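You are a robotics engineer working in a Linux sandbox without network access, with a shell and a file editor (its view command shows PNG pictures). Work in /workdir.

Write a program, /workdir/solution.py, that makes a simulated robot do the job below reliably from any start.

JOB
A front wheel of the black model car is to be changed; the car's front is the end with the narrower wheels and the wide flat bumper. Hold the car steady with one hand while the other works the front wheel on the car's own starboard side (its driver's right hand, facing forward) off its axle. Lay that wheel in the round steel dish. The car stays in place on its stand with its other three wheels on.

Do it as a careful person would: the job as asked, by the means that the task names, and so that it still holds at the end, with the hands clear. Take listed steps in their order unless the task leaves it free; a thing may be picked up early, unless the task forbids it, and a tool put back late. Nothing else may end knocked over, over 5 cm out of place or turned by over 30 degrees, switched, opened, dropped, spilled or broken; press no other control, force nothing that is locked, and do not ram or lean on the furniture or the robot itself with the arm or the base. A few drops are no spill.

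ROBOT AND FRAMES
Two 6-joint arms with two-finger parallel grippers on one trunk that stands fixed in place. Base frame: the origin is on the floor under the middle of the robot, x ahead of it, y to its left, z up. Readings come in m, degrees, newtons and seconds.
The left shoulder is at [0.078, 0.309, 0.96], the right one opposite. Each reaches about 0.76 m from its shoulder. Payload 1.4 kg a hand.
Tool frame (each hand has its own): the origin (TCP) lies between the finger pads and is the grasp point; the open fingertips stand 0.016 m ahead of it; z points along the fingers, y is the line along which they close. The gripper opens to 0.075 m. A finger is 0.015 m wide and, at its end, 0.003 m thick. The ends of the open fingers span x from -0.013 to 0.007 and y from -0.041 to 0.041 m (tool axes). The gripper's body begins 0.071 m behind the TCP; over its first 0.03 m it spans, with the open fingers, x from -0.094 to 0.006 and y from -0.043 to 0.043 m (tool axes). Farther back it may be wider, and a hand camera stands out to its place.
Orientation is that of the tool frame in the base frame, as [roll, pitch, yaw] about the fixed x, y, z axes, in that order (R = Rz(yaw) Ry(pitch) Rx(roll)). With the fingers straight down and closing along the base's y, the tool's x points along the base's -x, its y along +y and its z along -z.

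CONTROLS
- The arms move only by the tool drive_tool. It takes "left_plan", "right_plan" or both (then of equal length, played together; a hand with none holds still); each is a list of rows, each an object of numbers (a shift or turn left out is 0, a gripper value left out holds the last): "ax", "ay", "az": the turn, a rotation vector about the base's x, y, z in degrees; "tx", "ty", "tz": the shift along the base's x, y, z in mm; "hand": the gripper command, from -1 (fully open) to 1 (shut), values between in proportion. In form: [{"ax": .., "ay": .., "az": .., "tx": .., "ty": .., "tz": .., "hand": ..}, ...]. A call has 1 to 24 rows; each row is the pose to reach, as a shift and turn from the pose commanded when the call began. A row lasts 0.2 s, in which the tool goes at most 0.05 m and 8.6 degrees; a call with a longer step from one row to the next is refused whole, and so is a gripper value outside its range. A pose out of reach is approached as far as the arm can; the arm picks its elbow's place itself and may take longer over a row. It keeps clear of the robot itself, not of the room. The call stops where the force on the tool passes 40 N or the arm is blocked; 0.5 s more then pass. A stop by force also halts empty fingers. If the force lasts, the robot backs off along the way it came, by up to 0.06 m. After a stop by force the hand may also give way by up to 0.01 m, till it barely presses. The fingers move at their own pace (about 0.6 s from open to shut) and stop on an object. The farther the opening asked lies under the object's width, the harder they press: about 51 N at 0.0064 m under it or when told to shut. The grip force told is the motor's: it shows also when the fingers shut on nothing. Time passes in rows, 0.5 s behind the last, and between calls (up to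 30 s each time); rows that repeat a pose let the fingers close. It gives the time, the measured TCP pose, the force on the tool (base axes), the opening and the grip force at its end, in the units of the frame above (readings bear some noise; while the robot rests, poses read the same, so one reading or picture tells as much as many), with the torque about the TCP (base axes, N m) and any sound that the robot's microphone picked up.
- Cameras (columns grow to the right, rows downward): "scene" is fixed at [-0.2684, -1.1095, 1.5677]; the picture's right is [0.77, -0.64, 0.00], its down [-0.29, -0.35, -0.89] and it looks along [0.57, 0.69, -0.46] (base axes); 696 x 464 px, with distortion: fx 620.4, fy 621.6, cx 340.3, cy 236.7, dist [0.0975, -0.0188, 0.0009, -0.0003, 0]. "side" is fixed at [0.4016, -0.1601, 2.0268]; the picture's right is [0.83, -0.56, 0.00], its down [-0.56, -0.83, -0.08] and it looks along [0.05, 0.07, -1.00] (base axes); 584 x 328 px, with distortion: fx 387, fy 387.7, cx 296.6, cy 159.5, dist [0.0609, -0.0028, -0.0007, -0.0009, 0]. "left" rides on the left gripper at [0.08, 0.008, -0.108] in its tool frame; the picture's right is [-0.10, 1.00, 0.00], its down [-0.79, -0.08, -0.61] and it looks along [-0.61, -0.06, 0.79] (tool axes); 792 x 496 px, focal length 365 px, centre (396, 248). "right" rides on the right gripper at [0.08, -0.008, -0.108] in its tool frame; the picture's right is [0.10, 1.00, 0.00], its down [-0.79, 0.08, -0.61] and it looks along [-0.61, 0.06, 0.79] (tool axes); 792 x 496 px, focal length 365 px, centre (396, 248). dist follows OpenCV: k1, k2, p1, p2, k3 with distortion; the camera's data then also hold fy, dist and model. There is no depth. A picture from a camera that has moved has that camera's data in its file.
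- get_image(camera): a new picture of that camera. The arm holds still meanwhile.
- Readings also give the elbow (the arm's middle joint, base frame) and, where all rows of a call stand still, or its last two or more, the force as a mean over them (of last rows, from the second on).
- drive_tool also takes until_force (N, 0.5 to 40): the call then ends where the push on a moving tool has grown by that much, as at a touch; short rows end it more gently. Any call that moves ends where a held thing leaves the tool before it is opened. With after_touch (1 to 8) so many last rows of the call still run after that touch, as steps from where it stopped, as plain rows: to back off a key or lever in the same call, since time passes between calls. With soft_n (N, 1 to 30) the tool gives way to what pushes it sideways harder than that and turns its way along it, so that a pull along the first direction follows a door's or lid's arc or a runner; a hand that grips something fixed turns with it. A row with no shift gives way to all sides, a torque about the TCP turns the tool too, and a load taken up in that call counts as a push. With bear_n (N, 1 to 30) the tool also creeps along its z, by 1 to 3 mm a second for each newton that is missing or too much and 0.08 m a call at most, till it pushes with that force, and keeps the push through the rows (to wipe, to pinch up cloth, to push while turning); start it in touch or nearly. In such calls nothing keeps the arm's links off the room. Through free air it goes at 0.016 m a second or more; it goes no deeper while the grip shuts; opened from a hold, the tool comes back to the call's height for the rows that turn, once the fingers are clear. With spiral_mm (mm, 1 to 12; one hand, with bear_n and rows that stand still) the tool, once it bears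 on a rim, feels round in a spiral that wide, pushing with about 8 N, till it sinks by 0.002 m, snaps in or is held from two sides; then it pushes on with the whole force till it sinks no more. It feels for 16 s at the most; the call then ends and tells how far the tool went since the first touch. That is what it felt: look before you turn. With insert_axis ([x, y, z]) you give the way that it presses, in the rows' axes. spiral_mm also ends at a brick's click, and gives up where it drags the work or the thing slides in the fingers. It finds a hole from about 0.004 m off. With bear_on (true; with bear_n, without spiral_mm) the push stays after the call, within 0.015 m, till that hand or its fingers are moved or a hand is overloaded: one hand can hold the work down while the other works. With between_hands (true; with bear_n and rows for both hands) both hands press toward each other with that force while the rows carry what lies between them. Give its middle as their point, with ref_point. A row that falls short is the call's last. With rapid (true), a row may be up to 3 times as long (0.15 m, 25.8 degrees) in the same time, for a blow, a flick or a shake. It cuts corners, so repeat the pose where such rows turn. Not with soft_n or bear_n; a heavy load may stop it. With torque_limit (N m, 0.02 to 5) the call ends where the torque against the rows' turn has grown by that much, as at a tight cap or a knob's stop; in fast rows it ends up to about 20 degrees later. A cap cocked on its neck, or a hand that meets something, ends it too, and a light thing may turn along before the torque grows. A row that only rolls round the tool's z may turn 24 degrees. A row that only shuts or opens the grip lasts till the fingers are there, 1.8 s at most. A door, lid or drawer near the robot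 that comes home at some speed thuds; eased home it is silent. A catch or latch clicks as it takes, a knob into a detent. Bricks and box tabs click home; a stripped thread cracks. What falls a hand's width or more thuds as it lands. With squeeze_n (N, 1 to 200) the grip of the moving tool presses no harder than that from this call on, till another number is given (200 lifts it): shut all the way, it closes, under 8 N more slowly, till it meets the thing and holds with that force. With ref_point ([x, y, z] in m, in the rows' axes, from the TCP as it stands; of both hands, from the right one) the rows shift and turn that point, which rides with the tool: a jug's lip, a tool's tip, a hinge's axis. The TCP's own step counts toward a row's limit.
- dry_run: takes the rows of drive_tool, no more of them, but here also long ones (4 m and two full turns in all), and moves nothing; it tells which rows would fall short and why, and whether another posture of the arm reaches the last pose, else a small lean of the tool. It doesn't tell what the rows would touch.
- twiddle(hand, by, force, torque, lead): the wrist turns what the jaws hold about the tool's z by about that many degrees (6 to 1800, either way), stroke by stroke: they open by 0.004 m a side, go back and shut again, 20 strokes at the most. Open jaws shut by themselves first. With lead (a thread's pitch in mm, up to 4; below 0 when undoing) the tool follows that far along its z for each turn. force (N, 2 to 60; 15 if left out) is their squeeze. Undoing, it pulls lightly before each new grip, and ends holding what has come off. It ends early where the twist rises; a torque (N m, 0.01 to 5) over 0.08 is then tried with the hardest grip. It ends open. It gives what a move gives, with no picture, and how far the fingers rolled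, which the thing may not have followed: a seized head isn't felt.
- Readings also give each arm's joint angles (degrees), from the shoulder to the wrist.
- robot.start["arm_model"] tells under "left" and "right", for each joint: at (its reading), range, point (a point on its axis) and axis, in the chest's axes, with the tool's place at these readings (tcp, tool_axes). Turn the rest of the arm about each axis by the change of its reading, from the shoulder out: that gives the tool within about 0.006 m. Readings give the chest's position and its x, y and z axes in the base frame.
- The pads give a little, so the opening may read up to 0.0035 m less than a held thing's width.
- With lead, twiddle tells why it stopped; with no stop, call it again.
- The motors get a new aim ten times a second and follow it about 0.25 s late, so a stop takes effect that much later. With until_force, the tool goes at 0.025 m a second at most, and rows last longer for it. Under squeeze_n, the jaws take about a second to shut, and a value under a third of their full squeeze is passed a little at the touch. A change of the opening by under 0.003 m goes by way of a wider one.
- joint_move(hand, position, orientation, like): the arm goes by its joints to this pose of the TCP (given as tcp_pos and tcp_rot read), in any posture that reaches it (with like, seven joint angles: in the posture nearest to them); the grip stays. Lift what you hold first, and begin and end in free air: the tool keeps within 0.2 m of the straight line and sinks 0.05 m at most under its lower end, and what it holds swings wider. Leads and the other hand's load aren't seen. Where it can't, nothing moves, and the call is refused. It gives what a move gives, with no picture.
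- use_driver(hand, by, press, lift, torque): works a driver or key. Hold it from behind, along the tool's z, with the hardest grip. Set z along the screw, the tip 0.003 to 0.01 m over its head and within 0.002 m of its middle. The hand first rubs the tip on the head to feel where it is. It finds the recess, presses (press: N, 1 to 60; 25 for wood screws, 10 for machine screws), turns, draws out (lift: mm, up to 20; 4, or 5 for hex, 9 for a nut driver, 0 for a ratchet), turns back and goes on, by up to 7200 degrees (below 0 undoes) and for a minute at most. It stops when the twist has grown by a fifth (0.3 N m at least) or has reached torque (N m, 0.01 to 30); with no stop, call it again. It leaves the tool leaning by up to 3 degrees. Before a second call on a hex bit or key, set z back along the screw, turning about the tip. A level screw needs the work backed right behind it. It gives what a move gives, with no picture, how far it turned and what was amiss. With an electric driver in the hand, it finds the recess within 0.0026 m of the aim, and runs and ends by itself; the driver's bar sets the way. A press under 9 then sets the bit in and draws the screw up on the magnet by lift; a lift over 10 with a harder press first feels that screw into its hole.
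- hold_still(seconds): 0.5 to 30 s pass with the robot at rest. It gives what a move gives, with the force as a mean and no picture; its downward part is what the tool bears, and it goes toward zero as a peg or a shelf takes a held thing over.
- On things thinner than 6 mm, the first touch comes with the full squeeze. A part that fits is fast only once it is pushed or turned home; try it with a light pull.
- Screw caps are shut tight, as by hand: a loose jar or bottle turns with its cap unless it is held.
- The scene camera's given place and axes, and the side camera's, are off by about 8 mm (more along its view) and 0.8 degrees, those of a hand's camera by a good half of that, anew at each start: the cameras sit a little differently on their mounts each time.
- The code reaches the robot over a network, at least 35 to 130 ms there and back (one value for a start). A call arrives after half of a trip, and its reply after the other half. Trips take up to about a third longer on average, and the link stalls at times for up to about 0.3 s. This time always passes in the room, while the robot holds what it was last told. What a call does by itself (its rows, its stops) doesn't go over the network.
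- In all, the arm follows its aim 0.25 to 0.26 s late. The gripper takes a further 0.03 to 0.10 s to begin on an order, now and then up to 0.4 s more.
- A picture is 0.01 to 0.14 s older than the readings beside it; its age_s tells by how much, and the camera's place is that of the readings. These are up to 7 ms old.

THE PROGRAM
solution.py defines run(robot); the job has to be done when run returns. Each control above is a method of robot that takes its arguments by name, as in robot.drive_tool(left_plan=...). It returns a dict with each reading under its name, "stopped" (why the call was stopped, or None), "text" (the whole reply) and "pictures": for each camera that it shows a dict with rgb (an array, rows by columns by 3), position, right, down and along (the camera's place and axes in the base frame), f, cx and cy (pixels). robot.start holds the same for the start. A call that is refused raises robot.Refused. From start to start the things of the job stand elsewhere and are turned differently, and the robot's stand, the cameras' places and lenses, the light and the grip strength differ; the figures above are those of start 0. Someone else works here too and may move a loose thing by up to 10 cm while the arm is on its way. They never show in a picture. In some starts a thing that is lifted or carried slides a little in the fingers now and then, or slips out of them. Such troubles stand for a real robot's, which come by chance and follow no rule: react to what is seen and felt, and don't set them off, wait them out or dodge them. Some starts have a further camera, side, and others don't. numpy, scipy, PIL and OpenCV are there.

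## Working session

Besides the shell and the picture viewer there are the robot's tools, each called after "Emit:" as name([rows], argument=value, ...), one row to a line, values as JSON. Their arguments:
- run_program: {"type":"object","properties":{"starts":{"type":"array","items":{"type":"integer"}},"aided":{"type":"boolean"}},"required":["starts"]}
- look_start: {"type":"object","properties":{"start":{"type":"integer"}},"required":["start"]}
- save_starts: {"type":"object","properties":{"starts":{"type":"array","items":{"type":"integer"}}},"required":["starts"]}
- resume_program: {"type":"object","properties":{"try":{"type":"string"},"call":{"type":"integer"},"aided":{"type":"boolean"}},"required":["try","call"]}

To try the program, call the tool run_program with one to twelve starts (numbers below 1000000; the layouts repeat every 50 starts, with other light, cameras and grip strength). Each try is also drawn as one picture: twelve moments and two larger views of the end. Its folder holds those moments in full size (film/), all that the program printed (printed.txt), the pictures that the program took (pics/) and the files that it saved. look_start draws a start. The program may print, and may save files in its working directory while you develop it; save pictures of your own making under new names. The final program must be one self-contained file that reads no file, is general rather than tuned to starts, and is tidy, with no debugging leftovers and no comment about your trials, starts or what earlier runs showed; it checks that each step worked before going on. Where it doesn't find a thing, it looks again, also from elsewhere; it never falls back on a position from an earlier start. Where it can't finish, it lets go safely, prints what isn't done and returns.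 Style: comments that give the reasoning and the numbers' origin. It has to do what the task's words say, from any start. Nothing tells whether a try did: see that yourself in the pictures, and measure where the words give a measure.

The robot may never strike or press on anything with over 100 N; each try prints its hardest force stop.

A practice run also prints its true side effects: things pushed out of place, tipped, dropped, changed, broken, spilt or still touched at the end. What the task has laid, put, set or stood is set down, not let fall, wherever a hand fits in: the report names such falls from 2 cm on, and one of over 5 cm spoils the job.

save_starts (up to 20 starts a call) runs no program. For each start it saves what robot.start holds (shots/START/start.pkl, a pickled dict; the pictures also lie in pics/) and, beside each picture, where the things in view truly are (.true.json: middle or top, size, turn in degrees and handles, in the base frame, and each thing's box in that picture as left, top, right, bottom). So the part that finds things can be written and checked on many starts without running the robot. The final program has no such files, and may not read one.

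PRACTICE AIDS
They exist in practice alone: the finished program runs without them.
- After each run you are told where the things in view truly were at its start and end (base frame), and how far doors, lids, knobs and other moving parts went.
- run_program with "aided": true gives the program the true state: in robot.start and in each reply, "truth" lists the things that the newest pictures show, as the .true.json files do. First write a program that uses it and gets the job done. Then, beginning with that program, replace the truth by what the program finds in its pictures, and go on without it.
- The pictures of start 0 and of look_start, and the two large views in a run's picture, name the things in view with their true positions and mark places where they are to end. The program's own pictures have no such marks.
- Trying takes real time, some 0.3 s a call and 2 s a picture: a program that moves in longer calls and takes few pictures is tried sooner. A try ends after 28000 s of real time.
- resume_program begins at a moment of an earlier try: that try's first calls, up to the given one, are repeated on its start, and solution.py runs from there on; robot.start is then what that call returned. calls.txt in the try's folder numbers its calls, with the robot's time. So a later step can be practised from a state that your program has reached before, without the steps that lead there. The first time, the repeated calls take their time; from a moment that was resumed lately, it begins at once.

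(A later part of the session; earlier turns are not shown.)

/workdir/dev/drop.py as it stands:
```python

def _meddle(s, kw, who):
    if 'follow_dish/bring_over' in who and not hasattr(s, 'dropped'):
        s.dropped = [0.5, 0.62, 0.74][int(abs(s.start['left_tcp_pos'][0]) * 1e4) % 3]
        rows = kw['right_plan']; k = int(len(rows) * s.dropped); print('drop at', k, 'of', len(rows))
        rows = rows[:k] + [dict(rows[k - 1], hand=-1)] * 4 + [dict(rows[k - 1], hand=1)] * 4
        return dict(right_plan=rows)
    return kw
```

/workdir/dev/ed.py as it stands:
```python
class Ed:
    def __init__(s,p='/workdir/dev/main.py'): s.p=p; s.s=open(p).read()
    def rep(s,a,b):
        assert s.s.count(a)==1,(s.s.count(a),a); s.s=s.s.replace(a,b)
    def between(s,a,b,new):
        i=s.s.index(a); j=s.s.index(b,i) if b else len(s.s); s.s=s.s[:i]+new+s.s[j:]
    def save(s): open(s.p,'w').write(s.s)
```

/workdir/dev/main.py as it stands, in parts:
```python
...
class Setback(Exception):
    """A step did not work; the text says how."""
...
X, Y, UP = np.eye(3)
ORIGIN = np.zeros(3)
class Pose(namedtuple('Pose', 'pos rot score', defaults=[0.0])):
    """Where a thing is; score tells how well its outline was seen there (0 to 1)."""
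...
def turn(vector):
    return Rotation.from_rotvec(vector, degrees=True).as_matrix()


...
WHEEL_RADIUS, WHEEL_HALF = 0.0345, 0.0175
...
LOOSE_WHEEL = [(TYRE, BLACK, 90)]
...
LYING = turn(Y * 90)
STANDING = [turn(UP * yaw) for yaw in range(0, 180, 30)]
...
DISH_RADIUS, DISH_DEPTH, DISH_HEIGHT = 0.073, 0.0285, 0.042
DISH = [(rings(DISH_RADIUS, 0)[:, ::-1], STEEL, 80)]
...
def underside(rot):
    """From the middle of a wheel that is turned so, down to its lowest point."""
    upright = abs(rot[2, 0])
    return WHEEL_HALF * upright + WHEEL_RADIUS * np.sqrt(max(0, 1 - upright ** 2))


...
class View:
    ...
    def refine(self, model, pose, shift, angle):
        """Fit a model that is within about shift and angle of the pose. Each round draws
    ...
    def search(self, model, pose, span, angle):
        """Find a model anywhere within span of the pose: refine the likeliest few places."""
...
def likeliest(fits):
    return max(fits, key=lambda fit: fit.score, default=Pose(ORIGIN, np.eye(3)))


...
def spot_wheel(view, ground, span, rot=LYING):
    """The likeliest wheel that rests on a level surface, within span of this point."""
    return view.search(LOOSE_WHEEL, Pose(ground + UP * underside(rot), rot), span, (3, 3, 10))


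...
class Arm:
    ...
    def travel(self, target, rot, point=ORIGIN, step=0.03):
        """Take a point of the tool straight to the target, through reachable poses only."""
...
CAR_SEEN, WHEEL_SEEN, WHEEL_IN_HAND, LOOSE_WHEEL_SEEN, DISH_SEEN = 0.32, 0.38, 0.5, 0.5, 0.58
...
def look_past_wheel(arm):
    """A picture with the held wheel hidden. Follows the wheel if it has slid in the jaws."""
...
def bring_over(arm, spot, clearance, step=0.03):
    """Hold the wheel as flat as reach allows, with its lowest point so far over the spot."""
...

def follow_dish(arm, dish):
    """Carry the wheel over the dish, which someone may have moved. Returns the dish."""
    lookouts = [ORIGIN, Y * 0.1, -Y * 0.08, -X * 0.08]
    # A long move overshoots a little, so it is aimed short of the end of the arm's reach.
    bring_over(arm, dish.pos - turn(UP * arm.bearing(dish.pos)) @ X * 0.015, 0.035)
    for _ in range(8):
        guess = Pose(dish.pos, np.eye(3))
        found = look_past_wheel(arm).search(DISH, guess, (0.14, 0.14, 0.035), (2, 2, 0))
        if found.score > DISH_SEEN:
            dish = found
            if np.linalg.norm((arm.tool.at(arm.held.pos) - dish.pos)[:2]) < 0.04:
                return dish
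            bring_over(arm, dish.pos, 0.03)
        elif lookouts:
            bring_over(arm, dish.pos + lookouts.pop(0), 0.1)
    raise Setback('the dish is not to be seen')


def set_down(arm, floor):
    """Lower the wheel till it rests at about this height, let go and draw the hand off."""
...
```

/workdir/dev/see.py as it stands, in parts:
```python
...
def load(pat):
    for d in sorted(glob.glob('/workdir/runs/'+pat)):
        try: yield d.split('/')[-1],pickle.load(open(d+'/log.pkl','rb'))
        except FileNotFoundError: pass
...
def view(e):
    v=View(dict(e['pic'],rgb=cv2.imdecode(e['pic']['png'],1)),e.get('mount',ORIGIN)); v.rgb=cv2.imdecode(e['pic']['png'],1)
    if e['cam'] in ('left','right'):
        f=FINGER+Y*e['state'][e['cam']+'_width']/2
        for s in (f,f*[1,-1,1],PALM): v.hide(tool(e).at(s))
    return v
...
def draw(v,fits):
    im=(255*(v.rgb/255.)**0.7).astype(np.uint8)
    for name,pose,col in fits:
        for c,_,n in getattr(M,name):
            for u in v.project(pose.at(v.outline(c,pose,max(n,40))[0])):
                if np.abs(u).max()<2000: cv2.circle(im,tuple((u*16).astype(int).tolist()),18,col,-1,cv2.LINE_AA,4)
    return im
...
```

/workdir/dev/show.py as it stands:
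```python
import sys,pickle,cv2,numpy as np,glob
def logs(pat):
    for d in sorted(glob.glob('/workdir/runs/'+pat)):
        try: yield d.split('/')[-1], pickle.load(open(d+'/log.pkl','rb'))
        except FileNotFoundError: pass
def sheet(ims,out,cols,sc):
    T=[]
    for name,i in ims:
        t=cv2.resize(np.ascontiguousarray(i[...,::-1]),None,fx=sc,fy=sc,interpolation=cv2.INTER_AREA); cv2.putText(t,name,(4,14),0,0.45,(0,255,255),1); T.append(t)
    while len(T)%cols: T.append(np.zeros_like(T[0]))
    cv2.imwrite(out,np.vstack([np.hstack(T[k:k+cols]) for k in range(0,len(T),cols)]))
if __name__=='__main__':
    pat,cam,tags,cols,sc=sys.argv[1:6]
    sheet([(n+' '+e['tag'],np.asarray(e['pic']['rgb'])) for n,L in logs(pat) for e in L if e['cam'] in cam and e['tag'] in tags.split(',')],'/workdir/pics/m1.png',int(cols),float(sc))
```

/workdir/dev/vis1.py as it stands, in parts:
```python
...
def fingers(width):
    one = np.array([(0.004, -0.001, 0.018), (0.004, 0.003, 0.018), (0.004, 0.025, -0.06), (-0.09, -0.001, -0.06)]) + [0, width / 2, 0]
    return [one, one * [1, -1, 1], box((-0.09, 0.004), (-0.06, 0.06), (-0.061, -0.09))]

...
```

View /workdir/pics/m1.png

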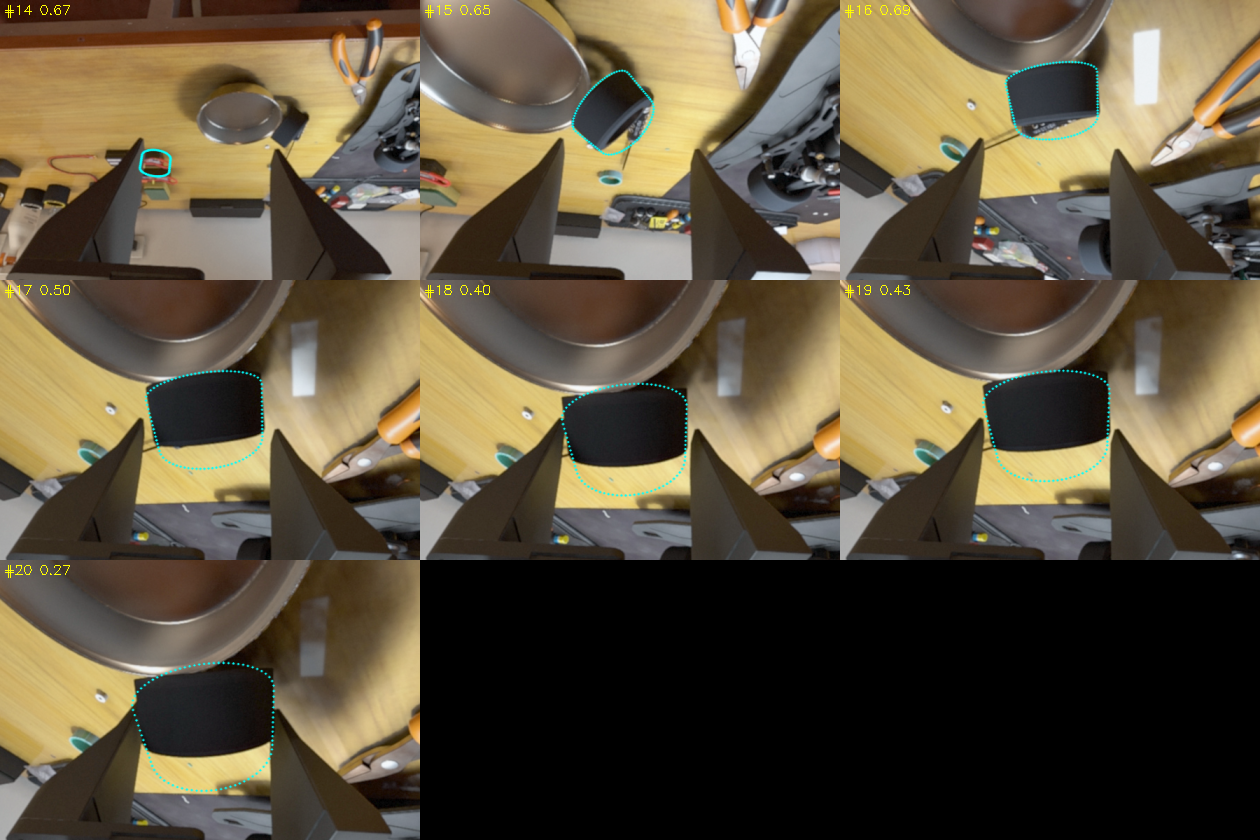

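```bash
cd /workdir && cat > dev/t_pick.py <<'E'
import sys,time; sys.path.insert(0,'/workdir/dev')
from see import *
np.set_printoptions(precision=3,suppress=True)
ims=[]
for n,L in load(sys.argv[1]):
    k=0
    for i,e in enumerate(L):
        if e['tag']!='pick_up' or k>=4: continue
        k+=1
        v=view(e); g=Pose(*e['fits'][0][1]); ground=g.pos-UP*WHEEL_HALF
        t=time.time()
        fits=[v.search(LOOSE_WHEEL,Pose(ground+UP*underside(r),r),(0.06,0.06,0.015),15) for r in [LYING]+[turn(UP*y) for y in (0,45,90,135)]]
        b=likeliest(fits); c=v.refine(LOOSE_WHEEL,b,0.005,10)
        print(n,i,np.array([f.score for f in fits]),b.pos,b.rot@X,'| %.2f'%c.score,c.pos,c.rot@X,'%.1fs'%(time.time()-t))
        ims.append(('%s #%d %.2f'%(n,i,c.score),draw(v,[('LOOSE_WHEEL',c,(0,255,255))])[:400,100:700]))
sheet(ims,'/workdir/pics/m1.png',4,0.5)
E
python dev/t_pick.py '036_*'
```

```text
036_start55 15 [0.853 0.651 0.541 0.616 0.621] [ 0.596 -0.223  0.87 ] [ 0.006  0.009 -1.   ] | 0.86 [ 0.597 -0.223  0.868] [ 0.037  0.02  -0.999] 1.8s
036_start55 16 [0.831 0.438 0.512 0.495 0.532] [ 0.593 -0.226  0.868] [-0.003  0.024 -1.   ] | 0.83 [ 0.593 -0.226  0.867] [ 0.026  0.025 -0.999] 1.6s
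036_start58 15 [0.955 0.757 0.781 0.737 0.829] [ 0.485 -0.288  0.863] [ 0.049 -0.036 -0.998] | 0.96 [ 0.485 -0.288  0.862] [ 0.074 -0.03  -0.997] 1.5s
036_start58 16 [0.941 0.718 0.711 0.672 0.744] [ 0.481 -0.288  0.865] [ 0.079 -0.002 -0.997] | 0.94 [ 0.481 -0.288  0.864] [ 0.094 -0.004 -0.996] 1.6s
036_start67 15 [0.905 0.715 0.706 0.722 0.661] [ 0.608 -0.313  0.869] [-0.058  0.023 -0.998] | 0.91 [ 0.609 -0.313  0.868] [-0.03   0.027 -0.999] 1.6s
036_start67 16 [0.924 0.632 0.689 0.642 0.677] [ 0.608 -0.314  0.866] [-0.005  0.    -1.   ] | 0.92 [ 0.608 -0.314  0.866] [-0.003  0.003 -1.   ] 1.6s
036_start69 15 [0.58  0.519 0.784 0.68  0.5  ] [ 0.607 -0.268  0.885] [0.45  0.819 0.356] | 0.79 [ 0.608 -0.268  0.884] [0.449 0.824 0.347] 1.6s
036_start69 16 [0.492 0.418 0.79  0.795 0.432] [ 0.609 -0.266  0.879] [0.292 0.873 0.391] | 0.80 [ 0.608 -0.267  0.881] [0.284 0.877 0.387] 1.6s
036_start69 23 [0.583 0.543 0.798 0.677 0.531] [ 0.608 -0.267  0.881] [0.473 0.825 0.31 ] | 0.80 [ 0.607 -0.267  0.882] [0.468 0.825 0.316] 1.5s
036_start69 24 [0.522 0.476 0.766 0.793 0.687] [ 0.605 -0.264  0.881] [0.259 0.91  0.323] | 0.79 [ 0.605 -0.264  0.881] [0.259 0.91  0.324] 1.5s
```

```bash
cd /workdir && sed -n 9,48p runs/036_start55/notes.txt | cut -c1-210
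```

```text
    #2 find_car CAR [ 0.5389 -0.0464  0.8953] 0.50 d[35. -1. 14.] r[0.6 0.5 1.8]
    #2 find_car CAR [ 0.5395 -0.0465  0.8954] 0.50 d[ 1. -0.  0.] r[0.5 0.6 1.9]
14.7 r find_dish/stand_by/travel d[0, -202, 1] -> [0.3294, -0.4004, 1.1104] F[-2.6, 3.4, -5.2] w0.0750 q[-22, -5, 0, 80, 79, 82, -15] 
    #3 find_dish DISH [ 0.6561 -0.4459  0.9213] 0.84 d[ 58. -22.  26.] r[ 0.5 -1.6 -0. ]
17.8 r stand_by/travel d[1, 294, 0] -> [0.328, -0.1111, 1.1103] F[-3.7, -3.6, -5.9] w0.0750 q[37, -2, 0, 79, 70, 96, 10] 
    #4  CAR [ 0.5351 -0.0258  0.9039] 0.41 d[-4. 21.  8.] r[4.7 2.5 2. ]
21.6 r face_wheel/travel d[115, 82, -76] -> [0.4475, -0.0268, 1.0388] F[-0.8, -2.0, 1.8] w0.0750 q[45, 1, 0, 123, -20, 126, 34] 
23.4 r face_wheel/travel d[-4, -2, -135] -> [0.4427, -0.0284, 0.9031] F[-1.4, -0.5, -1.5] w0.0750 q[45, 21, 0, 138, -54, 126, 34] 
    #5 face_wheel WHEEL [ 0.531  -0.0416  0.91  ] 0.79 d[ -4. -16.   6.] r[-0.3 -2.   2.1]
25.3 r face_wheel/settle/travel d[28, -15, 7] -> [0.4678, -0.0438, 0.9089] F[-3.5, -1.3, 0.6] w0.0750 q[40, 21, 0, 136, -53, 122, 32] 
26.1 r face_wheel/settle/nudge d[2, 0, 1] -> [0.4699, -0.044, 0.9097] F[-3.4, -1.6, 0.5] w0.0750 q[40, 22, 0, 136, -52, 121, 32] 
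    #6 face_wheel WHEEL [ 0.5309 -0.0452  0.9112] 0.74 d[-0. -4.  1.] r[ 0.2 -1.3  2.2]
27.9 l touch_deck/grip d[0, 0, 0] -> [0.3302, 0.1591, 1.1096] F[-1.6, 0.6, -1.2] w0.0000 q[30, -2, 0, 77, 78, 98, 16] 
30.7 l touch_deck/travel d[218, -138, -79] -> [0.5483, 0.0218, 1.0351] F[-10.8, 6.5, -5.2] w0.0000 q[33, 39, 0, 49, 50, 91, -37] 
    #7 touch_deck NOSE [ 0.5364 -0.0514  0.8984] 0.52 d[-3. -5.  3.] r[-1.2 -0.1  2.1]
32.8 l touch_deck/travel d[33, -27, -65] -> [0.5812, -0.002, 0.9698] F[-13.7, 8.1, -5.1] w0.0000 q[33, 49, 0, 45, 44, 92, -37] 
    #8 touch_deck NOSE [ 0.5331 -0.0571  0.8969] 0.56 d[-3. -6. -2.] r[-0.4 -0.6  2.7]
35.0 l touch_deck/travel d[11, -17, -28] -> [0.5909, -0.0201, 0.9406] F[-6.4, 5.9, -0.9] w0.0000 q[34, 55, 0, 42, 42, 92, -36] 
36.5 l touch_deck/travel d[1, 1, -17] -> [0.5955, -0.0233, 0.932] F[2.0, -0.9, 2.9] w0.0000 q[34, 54, 0, 46, 37, 92, -36] 
37.9 l touch_deck/press_deck/press d[-20, 11, -42] -> [0.5944, -0.0238, 0.9302] F[3.0, -1.5, 9.0] w0.0000 q[34, 54, 0, 46, 36, 92, -36] 
38.9 r grip_wheel/settle/travel d[20, -3, 1] -> [0.4902, -0.046, 0.9129] F[-3.9, -2.5, 2.3] w0.0750 q[38, 23, 0, 132, -49, 119, 32] 
39.7 r grip_wheel/settle/nudge d[0, 0, -1] -> [0.4911, -0.047, 0.9097] F[-3.8, -2.3, 1.2] w0.0750 q[37, 23, 0, 131, -49, 119, 32] 
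40.5 r grip_wheel/settle/nudge d[0, 0, 1] -> [0.4909, -0.047, 0.9096] F[-1.5, -1.7, -0.7] w0.0750 q[37, 23, 0, 131, -49, 119, 32] 
41.3 r grip_wheel/settle/nudge d[0, 0, 1] -> [0.4913, -0.0466, 0.9099] F[-3.6, -1.4, -0.3] w0.0750 q[37, 23, 0, 131, -49, 119, 32] 
    #9 grip_wheel WHEEL [ 0.5297 -0.0455  0.9109] 0.67 d[-1. -0. -0.] r[ 0.3 -0.9  3.1]
42.6 r grip_wheel/settle/travel d[13, 0, 1] -> [0.503, -0.0464, 0.9102] F[-2.9, -1.2, 1.1] w0.0750 q[36, 25, 0, 129, -50, 118, 31] 
43.4 r grip_wheel/settle/nudge d[1, 0, 1] -> [0.5035, -0.0466, 0.911] F[-2.8, -1.7, 1.3] w0.0750 q[36, 25, 0, 129, -50, 118, 31] 
    #10 grip_wheel WHEEL [ 0.5299 -0.0465  0.911 ] 0.71 d[ 0. -1.  0.] r[-1.7 -0.6  3.6]
44.6 r grip_wheel/settle/travel d[15, 0, 0] -> [0.5156, -0.0465, 0.9151] F[-4.2, -1.4, 1.4] w0.0750 q[35, 26, 0, 127, -49, 117, 31] 
!! ['row 2 (row 2: the arm would meet the other arm; short by 0.005 m and 0.0 degrees)'] None
45.4 r grip_wheel/settle/nudge d[2, 0, -3] -> [0.5162, -0.047, 0.9119] F[-4.7, -3.1, 2.0] w0.0750 q[35, 27, 0, 127, -49, 116, 31] 
46.2 r grip_wheel/settle/nudge d[2, 0, -1] -> [0.5164, -0.0472, 0.9121] F[-3.8, -0.6, 1.8] w0.0750 q[35, 27, 0, 127, -49, 116, 31] 
47.0 r grip_wheel/settle/nudge d[2, 0, -1] -> [0.5164, -0.0472, 0.9121] F[-3.4, -2.3, 1.1] w0.0750 q[35, 27, 0, 127, -49, 116, 31] 
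47.8 r grip_wheel/settle/nudge d[2, 0, -1] -> [0.5165, -0.0472, 0.9121] F[-4.2, -1.6, 2.0] w0.0750 q[35, 27, 0, 127, -49, 116, 31] 
    #11 grip_wheel WHEEL [ 0.5303 -0.0464  0.9107] 0.55 d[ 0.  0. -0.] r[ 0.2 -2.9  0.8]
49.4 r grip_wheel/grip d[0, 0, 0] -> [0.5172, -0.0474, 0.9119] F[-5.6, -2.4, 0.9] w0.0693 q[35, 27, 0, 127, -49, 116, 31] 
50.5 l press_deck/press d[-9, 14, -45] -> [0.5961, -0.0225, 0.9292] F[-4.2, 2.9, 8.4] w0.0000 q[34, 54, 0, 46, 36, 92, -36] 
!! ['row 2 (row 2: the arm would meet the other arm; short by 0.009 m and 1.0 degrees)'] None
51.4 r pull_wheel/nudge d[-5, 0, 0] -> [0.5159, -0.0455, 0.912] F[3.5, 2.0, 0.0] w0.0693 q[35, 26, 0, 127, -49, 116, 31]  L[0.5961, -0.0225, 0.9293]
52.2 r pull_wheel/nudge d[-5, 0, 0] -> [0.515, -0.0453, 0.9124] F[10.5, 5.8, -0.2] w0.0693 q[35, 26, 0, 127, -50, 116, 31]  L[0.5957, -0.0225, 0.9293]
```

View /workdir/runs/036_start55/film.png

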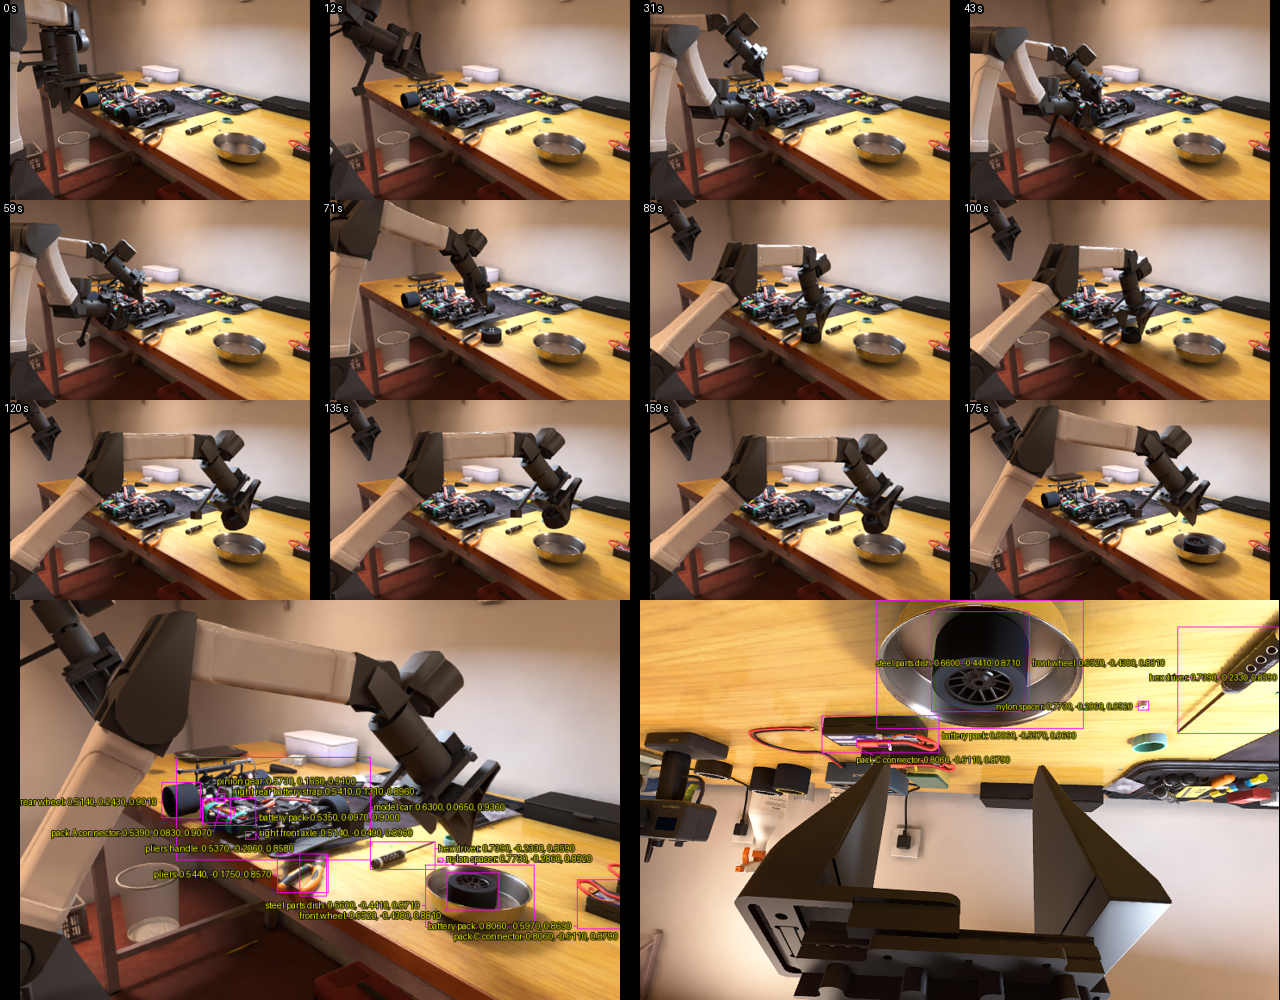

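```bash
cd /workdir && python - <<'E'
import sys; sys.path.insert(0,'dev')
from ed import Ed
e=Ed()
e.between("def spot_wheel(","\n\n# ---------------------------------------------------------------------- arms",'''def spot_wheel(view, ground, span, rot=LYING, angle=3):
    """The likeliest wheel that rests on a level surface, within span of this point."""
    return view.search(LOOSE_WHEEL, Pose(ground + UP * underside(rot), rot), span, angle)
''')
e.rep("range(0, 180, 30)","range(0, 180, 45)")
e.rep('''        fits = [spot_wheel(view, ground, (0.06, 0.06, 0.015), way) for way in [LYING] + STANDING]
''','''        # It may also lean on something, so the fits are free to tilt.
        fits = [spot_wheel(view, ground, (0.06, 0.06, 0.015), way, 15) for way in RESTING]
''')
e.rep("STANDING = [turn","RESTING = [LYING] + [turn")
e.rep('''def bring_over(arm, spot, clearance, step=0.03):
    """Hold the wheel as flat as reach allows, with its lowest point so far over the spot."""
''','''def bring_over(arm, spot, clearance, step=0.03, short=0.0):
    """Hold the wheel as flat as reach allows, with its lowest point so far over the spot,
    or at that height but short of the spot along the slant of the fingers."""
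''')
e.rep('''    tipping = lying @ X * [1, 1, 0] * WHEEL_HALF
    arm.travel(spot - tipping + UP * (clearance + underside(lying)), rot, arm.held.pos, step)
''','''    back = (lying @ X * WHEEL_HALF + rot @ UP * short) * [1, 1, 0]
    arm.travel(spot - back + UP * (clearance + underside(lying)), rot, arm.held.pos, step)
''')
e.between("def follow_dish(","def set_down(",'''def sight_dish(arm, dish):
    """Carry the wheel up to where the dish was, and find it anew."""
    for shift, height in ((ORIGIN, 0.035), (ORIGIN, 0.1), (Y * 0.1, 0.1), (-Y * 0.08, 0.1),
                          (-X * 0.08, 0.1)):
        # Stopping short keeps the dish in the picture, and the arm off the end of its reach.
        bring_over(arm, dish.pos + shift, height, short=height + DISH_DEPTH)
        guess = Pose(dish.pos, np.eye(3))
        found = look_past_wheel(arm).search(DISH, guess, (0.14, 0.14, 0.035), (2, 2, 0))
        if found.score > DISH_SEEN:
            return found
    raise Setback('the dish is not to be seen')


''')
e.rep('''    dish = follow_dish(arm, dish)
''','''    # Someone may have moved the dish: follow it till it is found where it was expected.
    for _ in range(3):
        expected, dish = dish, sight_dish(arm, dish)
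        if np.linalg.norm((dish.pos - expected.pos)[:2]) < 0.04:
            break
''')
e.save()
E
sed -i 's/follow_dish/sight_dish/' dev/drop.py
cat dev/main.py dev/harness.py dev/drop.py > solution.py
```

```text
(no output)
```

Emit:
run_program(starts=[67,69,55], aided=true)

```text
start 67: the program ran to its end; ended at 129 s after 98 calls; force stops 0; side effects: none; picture: runs/037_start67/film.png
truly, at the start (base frame, m): model car middle [0.584, 0.069, 0.936], turned -90.0 degrees; steel parts dish middle [0.688, -0.385, 0.871], turned -72.0 degrees; rear wheel middle [0.462, 0.244, 0.901], turned -86.0 degrees; right rear battery strap middle [0.493, 0.133, 0.896], turned -90.0 degrees; pliers middle [0.496, -0.177, 0.857], turned -153.0 degrees; pack A connector middle [0.493, 0.084, 0.907], turned to -0.0 degrees (shut 0.0, open 40.0); front wheel middle [0.478, -0.047, 0.896], turned -86.0 degrees; battery pack middle [0.488, 0.098, 0.9], turned -87.0 degrees; right battery plug middle [0.494, 0.06, 0.907], turned 3.0 degrees; spur gear middle [0.518, 0.201, 0.906], turned to 0.0 degrees (shut 0.0, open 360.0); pinion gear middle [0.523, 0.168, 0.91], turned to -0.0 degrees (shut 0.0, open 360.0); pliers handle middle [0.489, -0.208, 0.858], turned to 0.0 degrees (shut 0.0, open 32.0); body clip middle [0.531, -0.096, 0.914], turned -65.0 degrees; right front battery strap middle [0.499, 0.04, 0.895], turned -90.0 degrees; right body post middle [0.535, -0.095, 0.909], turned to -0.0 degrees (shut -90.0, open 90.0); cooling fan middle [0.572, 0.086, 0.916], turned to 0.0 degrees (shut 0.0, open 360.0)
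truly, at the end (base frame, m): model car middle [0.585, 0.069, 0.936], turned -90.0 degrees; right front axle middle [0.474, -0.049, 0.896], turned to -0.0 degrees (shut 0.0, open 360.0); steel parts dish middle [0.688, -0.385, 0.871], turned -72.0 degrees; rear wheel middle [0.462, 0.243, 0.901], turned -86.0 degrees; right rear battery strap middle [0.494, 0.131, 0.896], turned -90.0 degrees; pack A connector middle [0.494, 0.083, 0.907], turned to -0.0 degrees (shut 0.0, open 40.0); pinion gear middle [0.524, 0.167, 0.91], turned to -0.2 degrees (shut 0.0, open 360.0); spur gear middle [0.518, 0.2, 0.906], turned to 0.1 degrees (shut 0.0, open 360.0); right battery plug middle [0.495, 0.058, 0.907], turned 4.0 degrees; battery pack middle [0.489, 0.097, 0.9], turned -86.0 degrees; red battery lead middle [0.496, 0.028, 0.908]; right front battery strap middle [0.5, 0.039, 0.895], turned -90.0 degrees; black battery lead middle [0.502, 0.028, 0.909]; car power switch middle [0.541, 0.036, 0.915], slid to 0.0 (shut 0.0, open 0.004); cooling fan middle [0.573, 0.085, 0.916], turned to 0.0 degrees (shut 0.0, open 360.0); right steering knuckle middle [0.485, -0.048, 0.896], turned to -0.5 degrees (shut -14.0, open 14.0)
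truly, parts that move: pack A connector turns from 0 (shut) to 40 (open) degrees: -0 at the start, -0 to -0 on the way, -0 at the end; spur gear turns from 0 (shut) to 360 (open) degrees: 0 at the start, 0 to 0.1 on the way, 0.1 at the end; pinion gear turns from 0 (shut) to 360 (open) degrees: -0 at the start, -0.2 to -0 on the way, -0.2 at the end; pliers handle turns from 0 (shut) to 32 (open) degrees: 0 at the start, 0 to 0 on the way, 0 at the end; right body post turns from -90 (shut) to 90 (open) degrees: -0 at the start, -0 to -0 on the way, -0 at the end; cooling fan turns from 0 (shut) to 360 (open) degrees: 0 at the start, 0 to 0 on the way, 0 at the end; right front axle turns from 0 (shut) to 360 (open) degrees: -0 at the start, -0 to 0.2 on the way, -0 at the end; right rear axle turns from 0 (shut) to 360 (open) degrees: -0 at the start, -0 to -0 on the way, -0 at the end
drop at 12 of 24
Setback: the wheel slipped out of the jaws.
The starboard front wheel is off the car and lies in the dish.

start 69: the program ran to its end; ended at 236 s after 153 calls; force stops 0; side effects: none; picture: runs/037_start69/film.png
truly, at the start (base frame, m): model car middle [0.584, 0.069, 0.936], turned -90.0 degrees; right front axle middle [0.472, -0.047, 0.896], turned to -0.0 degrees (shut 0.0, open 360.0); steel parts dish middle [0.578, -0.362, 0.871], turned 90.0 degrees; right rear axle middle [0.458, 0.244, 0.901], turned to -0.0 degrees (shut 0.0, open 360.0); right rear battery strap middle [0.493, 0.133, 0.896], turned -90.0 degrees; rear wheel middle [0.462, 0.244, 0.901], turned -86.0 degrees; pack A connector middle [0.493, 0.084, 0.907], turned to -0.0 degrees (shut 0.0, open 40.0); right battery plug middle [0.494, 0.06, 0.907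], turned 3.0 degrees; battery pack middle [0.488, 0.098, 0.9], turned -87.0 degrees; pinion gear middle [0.523, 0.168, 0.91], turned to -0.0 degrees (shut 0.0, open 360.0); red battery lead middle [0.494, 0.029, 0.908]; right front battery strap middle [0.499, 0.04, 0.895], turned -90.0 degrees; spur gear middle [0.518, 0.201, 0.906], turned to 0.0 degrees (shut 0.0, open 360.0); front wheel middle [0.478, -0.047, 0.896], turned -86.0 degrees; right steering knuckle middle [0.484, -0.047, 0.896], turned to 0.0 degrees (shut -14.0, open 14.0); pliers middle [0.496, -0.177, 0.857], turned -153.0 degrees
truly, at the end (base frame, m): model car middle [0.585, 0.069, 0.936], turned -90.0 degrees; right front axle middle [0.473, -0.048, 0.896], turned to -0.1 degrees (shut 0.0, open 360.0); steel parts dish middle [0.578, -0.362, 0.871], turned 90.0 degrees; right steering knuckle middle [0.484, -0.047, 0.896], turned to -0.1 degrees (shut -14.0, open 14.0); red battery lead middle [0.495, 0.028, 0.907]; black battery lead middle [0.501, 0.028, 0.909]; body clip middle [0.532, -0.097, 0.914], turned -65.0 degrees; right front battery strap middle [0.499, 0.039, 0.895], turned -90.0 degrees; right battery plug middle [0.495, 0.059, 0.907], turned 4.0 degrees; right body post middle [0.536, -0.095, 0.909], turned to -0.0 degrees (shut -90.0, open 90.0); pack A connector middle [0.493, 0.084, 0.907], turned to -0.0 degrees (shut 0.0, open 40.0); battery pack middle [0.488, 0.098, 0.9], turned -86.0 degrees; pliers middle [0.496, -0.177, 0.857], turned -153.0 degrees; right rear axle middle [0.459, 0.243, 0.901], turned to -0.1 degrees (shut 0.0, open 360.0); right rear battery strap middle [0.493, 0.132, 0.896], turned -90.0 degrees; rear wheel middle [0.462, 0.243, 0.901],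 turned -86.0 degrees
truly, parts that move: right front axle turns from 0 (shut) to 360 (open) degrees: -0 at the start, -0.1 to 0.3 on the way, -0.1 at the end; right rear axle turns from 0 (shut) to 360 (open) degrees: -0 at the start, -0.1 to -0 on the way, -0.1 at the end; pack A connector turns from 0 (shut) to 40 (open) degrees: -0 at the start, -0 to -0 on the way, -0 at the end; pinion gear turns from 0 (shut) to 360 (open) degrees: -0 at the start, -0.8 to -0 on the way, -0.8 at the end; spur gear turns from 0 (shut) to 360 (open) degrees: 0 at the start, 0 to 0.3 on the way, 0.3 at the end; right steering knuckle turns from -14 (shut) to 14 (open) degrees: 0 at the start, -0.1 to 0.2 on the way, -0.1 at the end; right body post turns from -90 (shut) to 90 (open) degrees: -0 at the start, -0 to -0 on the way, -0 at the end; pliers handle turns from 0 (shut) to 32 (open) degrees: 0 at the start, 0 to 0 on the way, -0 at the end
drop at 14 of 24
Setback: the wheel slipped out of the jaws.
Setback: the wheel is not to be seen.
Setback: the wheel is not to be seen.
Setback: the wheel is not to be seen.
Setback: the wheel is not to be seen.
Not done: the wheel is not in the dish.

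start 55: the program ran to its end; ended at 149 s after 120 calls; force stops 0; side effects: none; picture: runs/037_start55/film.png
truly, at the start (base frame, m): model car middle [0.634, 0.069, 0.936], turned -90.0 degrees; right front axle middle [0.522, -0.047, 0.896], turned to -0.0 degrees (shut 0.0, open 360.0); steel parts dish middle [0.66, -0.441, 0.871], turned -100.0 degrees; right rear axle middle [0.508, 0.244, 0.901], turned to -0.0 degrees (shut 0.0, open 360.0); rear wheel middle [0.512, 0.244, 0.901], turned -86.0 degrees; right rear battery strap middle [0.543, 0.133, 0.896], turned -90.0 degrees; pack A connector middle [0.543, 0.084, 0.907], turned to -0.0 degrees (shut 0.0, open 40.0); battery pack middle [0.538, 0.098, 0.9], turned -86.0 degrees; right battery plug middle [0.544, 0.06, 0.907], turned 4.0 degrees; spur gear middle [0.568, 0.201, 0.906], turned to 0.0 degrees (shut 0.0, open 360.0); pinion gear middle [0.573, 0.168, 0.91], turned to -0.0 degrees (shut 0.0, open 360.0); red battery lead middle [0.544, 0.029, 0.908]; right front battery strap middle [0.549, 0.04, 0.895], turned -90.0 degrees; front wheel middle [0.528, -0.047, 0.896], turned -86.0 degrees; right steering knuckle middle [0.534, -0.047, 0.896], turned to 0.0 degrees (shut -14.0, open 14.0); pliers middle [0.546, -0.177, 0.857], turned -153.0 degrees
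truly, at the end (base frame, m): model car middle [0.633, 0.067, 0.936], turned -91.0 degrees; right front axle middle [0.519, -0.049, 0.896], turned to -2.0 degrees (shut 0.0, open 360.0); steel parts dish middle [0.66, -0.441, 0.871], turned -100.0 degrees; rear wheel middle [0.513, 0.243, 0.901], turned -87.0 degrees; right rear battery strap middle [0.542, 0.131, 0.896], turned -91.0 degrees; pack A connector middle [0.542, 0.083, 0.907], turned to -0.0 degrees (shut 0.0, open 40.0); right battery plug middle [0.543, 0.058, 0.907], turned 3.0 degrees; pinion gear middle [0.573, 0.166, 0.91], turned to -11.4 degrees (shut 0.0, open 360.0); spur gear middle [0.568, 0.2, 0.906], turned to 3.9 degrees (shut 0.0, open 360.0); battery pack middle [0.537, 0.097, 0.9], turned -87.0 degrees; red battery lead middle [0.543, 0.027, 0.907]; right front battery strap middle [0.547, 0.038, 0.895], turned -91.0 degrees; black battery lead middle [0.549, 0.027, 0.909]; car power switch middle [0.588, 0.035, 0.915], slid to 0.0 (shut 0.0, open 0.004); cooling fan middle [0.621, 0.083, 0.916], turned to -0.0 degrees (shut 0.0, open 360.0); right steering knuckle middle [0.531, -0.048, 0.896], turned to 1.8 degrees (shut -14.0, open 14.0)
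truly, parts that move: right front axle turns from 0 (shut) to 360 (open) degrees: -0 at the start, -2 to -0 on the way, -2 at the end; right rear axle turns from 0 (shut) to 360 (open) degrees: -0 at the start, -0 to -0 on the way, -0 at the end; pack A connector turns from 0 (shut) to 40 (open) degrees: -0 at the start, -0 to -0 on the way, -0 at the end; spur gear turns from 0 (shut) to 360 (open) degrees: 0 at the start, 0 to 3.9 on the way, 3.9 at the end; pinion gear turns from 0 (shut) to 360 (open) degrees: -0 at the start, -11.4 to -0 on the way, -11.4 at the end; right steering knuckle turns from -14 (shut) to 14 (open) degrees: 0 at the start, 0 to 1.8 on the way, 1.8 at the end; pliers handle turns from 0 (shut) to 32 (open) degrees: 0 at the start, 0 to 0 on the way, 0 at the end; right body post turns from -90 (shut) to 90 (open) degrees: -0 at the start, -0 to -0 on the way, -0 at the end
!! 46.5 right grip_wheel/settle/travel ['row 2 (row 2: the arm would meet the other arm; short by 0.003 m and 0.0 degrees)'] None None
!! 52.3 left press_deck/press ['row 2 (row 2: the arm would meet the other arm; short by 0.003 m and 0.0 degrees)'] None None
drop at 12 of 24
!! 72.2 right lay_in_dish/sight_dish/bring_over/travel [] None thud
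Setback: the wheel slipped out of the jaws.
Setback: the wheel stuck between the open jaws.
The starboard front wheel is off the car and lies in the dish.
```

```bash
cd /workdir && cat > dev/best.py <<'E'
import sys; sys.path.insert(0,'/workdir/dev')
from see import *
ims=[]
for a in sys.argv[3:]:
    pat,which=a.split(':')
    for n,L in load(pat):
        idx=eval('list(%s)'%which) if which[0] in 'r[(' else [i for i,e in enumerate(L) if which in e['tag']]
        for i in idx:
            if i>=len(L): continue
            e=L[i]; fs={}
            for f in e['fits']:
                if f[0] and (f[0] not in fs or f[2][2]>fs[f[0]][2][2]): fs[f[0]]=f
            ims.append(('%s #%d %s %s'%(n[9:],i,e['tag'][-14:],' '.join('%.2f'%f[2][2] for f in fs.values())),draw(view(e),[(f[0],Pose(*f[2]),(0,255,255)) for f in fs.values()])[:400,100:700]))
sheet(ims,'/workdir/pics/m1.png',int(sys.argv[1]),float(sys.argv[2]))
E
grep -E "#" runs/037_start55/notes.txt | tail -16 | cut -c1-140; python dev/best.py 4 0.55 '037_start69:range(13,19)' '037_start55:set_down' '037_start55:[-1]' '037_start67:[-1]'
```

```text
    #21 lay_in_dish/sight_dish/look_past_wheel WHEEL [ 0.622  -0.4353  0.9913] 0.51 d[-1. -0.  0.] r[-35.6  63.4  15.4]
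    #21 lay_in_dish/sight_dish/look_past_wheel DISH [ 0.6608 -0.4451  0.9026] 0.79 d[ -1.   1. -15.] r[ 0.2 -0.6 -0. ]
    #22 lay_in_dish/look_past_wheel WHEEL [ 0.6549 -0.4428  0.9468] 0.47 d[ 0.  1. -0.] r[-30.8  69.9  17.5]
    #22 lay_in_dish/look_past_wheel DISH [ 0.6604 -0.4465  0.8992] 0.80 d[-0. -1. -3.] r[ 1.  -1.1 -0. ]
    #23 lay_in_dish/look_past_wheel WHEEL [ 0.6541 -0.4449  0.9146] 0.38 d[-0.  0.  0.] r[-30.7  68.   20.1]
    #23 lay_in_dish/look_past_wheel DISH [ 0.6594 -0.4486  0.8981] 0.74 d[-1. -2. -1.] r[ 1.9 -1.3 -0. ]
    #24 lay_in_dish/set_down WHEEL [ 0.6369 -0.4461  0.9201] 0.53 d[ 1. -1. -4.] r[-25.2  79.4  28.3]
    #25 lay_in_dish/sight_dish/look_past_wheel WHEEL [ 0.6238 -0.4443  0.9778] 0.59 d[ 4. -0. -8.] r[-29.2  67.9  24.8]
    #25 lay_in_dish/sight_dish/look_past_wheel DISH [ 0.6622 -0.443   0.9007] 0.81 d[ -0.   3. -17.] r[-0.4 -2.2  0. ]
    #26 lay_in_dish/look_past_wheel WHEEL [ 0.658  -0.4412  0.9488] 0.54 d[ 1. -0.  0.] r[-31.8  74.8  22.2]
    #26 lay_in_dish/look_past_wheel DISH [ 0.6621 -0.4432  0.899 ] 0.79 d[-0. -0. -2.] r[ 0.5 -0.5 -0. ]
    #27 lay_in_dish/look_past_wheel WHEEL [ 0.6594 -0.4419  0.9115] 0.33 d[-1. -0.  1.] r[-28.1  76.   20.8]
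    #27 lay_in_dish/look_past_wheel DISH [ 0.6606 -0.4454  0.8965] 0.74 d[-1. -2. -3.] r[ 2.3 -1.4 -0. ]
    #28 lay_in_dish/set_down WHEEL [ 0.6424 -0.4396  0.9241] 0.23 d[ 1. -0.  1.] r[-29.3  72.8  20.7]
    #29 wheel_in_dish/find_dish DISH [ 0.66   -0.4453  0.9192] 0.81 d[ 60. -22.   2.] r[ 0.5 -1.9  0. ]
    #29 wheel_in_dish/find_dish LOOSE_WHEEL [ 0.672  -0.4433  0.8981] 0.85 d[ 12.   2. -10.] r[ 0.5 94.6  0.4]
```

View /workdir/pics/m1.png

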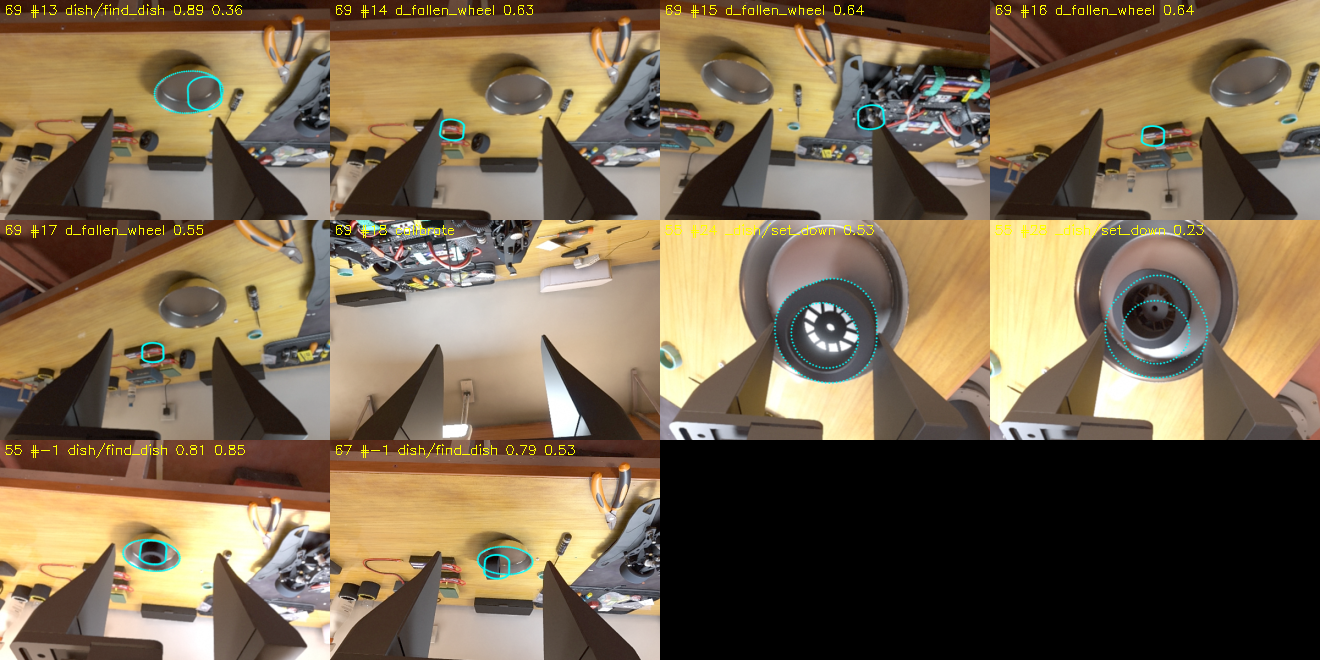

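```bash
cd /workdir && cat > dev/t_in.py <<'E'
import sys; sys.path.insert(0,'/workdir/dev')
from see import *
from multiprocessing import Pool
def f(a):
    n,e=a; v=view(e); d=Pose(*e['fits'][0][2])
    s=[spot_wheel(v,d.pos-UP*DISH_DEPTH,(0.03,0.03,0.008),r,3 if i==0 else (3,3,12)).score for i,r in enumerate(RESTING)]
    return n,e['tag'][:5],round(d.score,2),round(s[0],2),round(max(s[1:]),2)
jobs=[(n,e) for p in sys.argv[1:] for n,L in load(p) for e in L if e['tag'].endswith('find_dish')]
with Pool(8) as p:
    R=p.map(f,jobs)
for r in sorted(R,key=lambda r:r[3]): print('%s %s %.2f %.2f %.2f'%r,end=' | ')
E
python dev/t_in.py '03[4-7]_*'
```

```text
034_start125 find_ 0.85 0.29 0.32 | 034_start56 find_ 0.89 0.31 0.40 | 035_start58 wheel 0.88 0.31 0.45 | 036_start58 find_ 0.88 0.31 0.43 | 036_start58 wheel 0.89 0.31 0.45 | 036_start69 wheel 0.77 0.31 0.41 | 035_start58 find_ 0.88 0.32 0.43 | 036_start69 wheel 0.79 0.32 0.40 | 034_start241 find_ 0.85 0.33 0.37 | 035_start67 find_ 0.89 0.33 0.39 | 035_start67 wheel 0.88 0.33 0.34 | 036_start69 wheel 0.78 0.33 0.41 | 036_start69 wheel 0.80 0.33 0.41 | 037_start55 find_ 0.84 0.33 0.34 | 034_start72 find_ 0.88 0.34 0.45 | 035_start55 find_ 0.84 0.34 0.33 | 035_start55 wheel 0.84 0.34 0.34 | 035_start55 wheel 0.84 0.34 0.35 | 035_start55 wheel 0.84 0.34 0.34 | 035_start67 wheel 0.89 0.34 0.35 | 036_start55 find_ 0.84 0.34 0.34 | 034_start65 find_ 0.90 0.35 0.43 | 035_start55 wheel 0.84 0.35 0.35 | 035_start67 wheel 0.89 0.35 0.37 | 035_start67 wheel 0.88 0.35 0.36 | 035_start69 wheel 0.89 0.35 0.46 | 036_start55 wheel 0.84 0.35 0.35 | 037_start55 wheel 0.84 0.35 0.35 | 037_start69 find_ 0.89 0.35 0.47 | 037_start69 wheel 0.89 0.35 0.47 | 037_start69 wheel 0.89 0.35 0.48 | 034_start54 find_ 0.88 0.36 0.40 | 035_start69 find_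 0.89 0.36 0.48 | 035_start69 wheel 0.88 0.36 0.48 | 035_start69 wheel 0.89 0.36 0.48 | 035_start69 wheel 0.89 0.36 0.47 | 036_start67 wheel 0.89 0.36 0.40 | 036_start69 find_ 0.89 0.36 0.48 | 037_start69 wheel 0.89 0.36 0.48 | 037_start69 wheel 0.89 0.37 0.48 | 036_start67 find_ 0.89 0.38 0.39 | 037_start67 find_ 0.89 0.38 0.39 | 037_start67 wheel 0.89 0.39 0.40 | 037_start67 wheel 0.79 0.53 0.91 | 034_start125 find_ 0.85 0.63 0.53 | 034_start56 find_ 0.88 0.66 0.71 | 035_start58 wheel 0.87 0.72 0.66 | 036_start58 wheel 0.87 0.72 0.64 | 034_start72 find_ 0.87 0.74 0.76 | 034_start54 find_ 0.88 0.75 0.85 | 034_start65 find_ 0.89 0.76 0.83 | 034_start241 find_ 0.84 0.79 0.81 | 037_start55 wheel 0.81 0.86 0.83 | 
```

```bash
cd /workdir && cat dev/main.py dev/harness.py > solution.py
```

```text
(no output)
```

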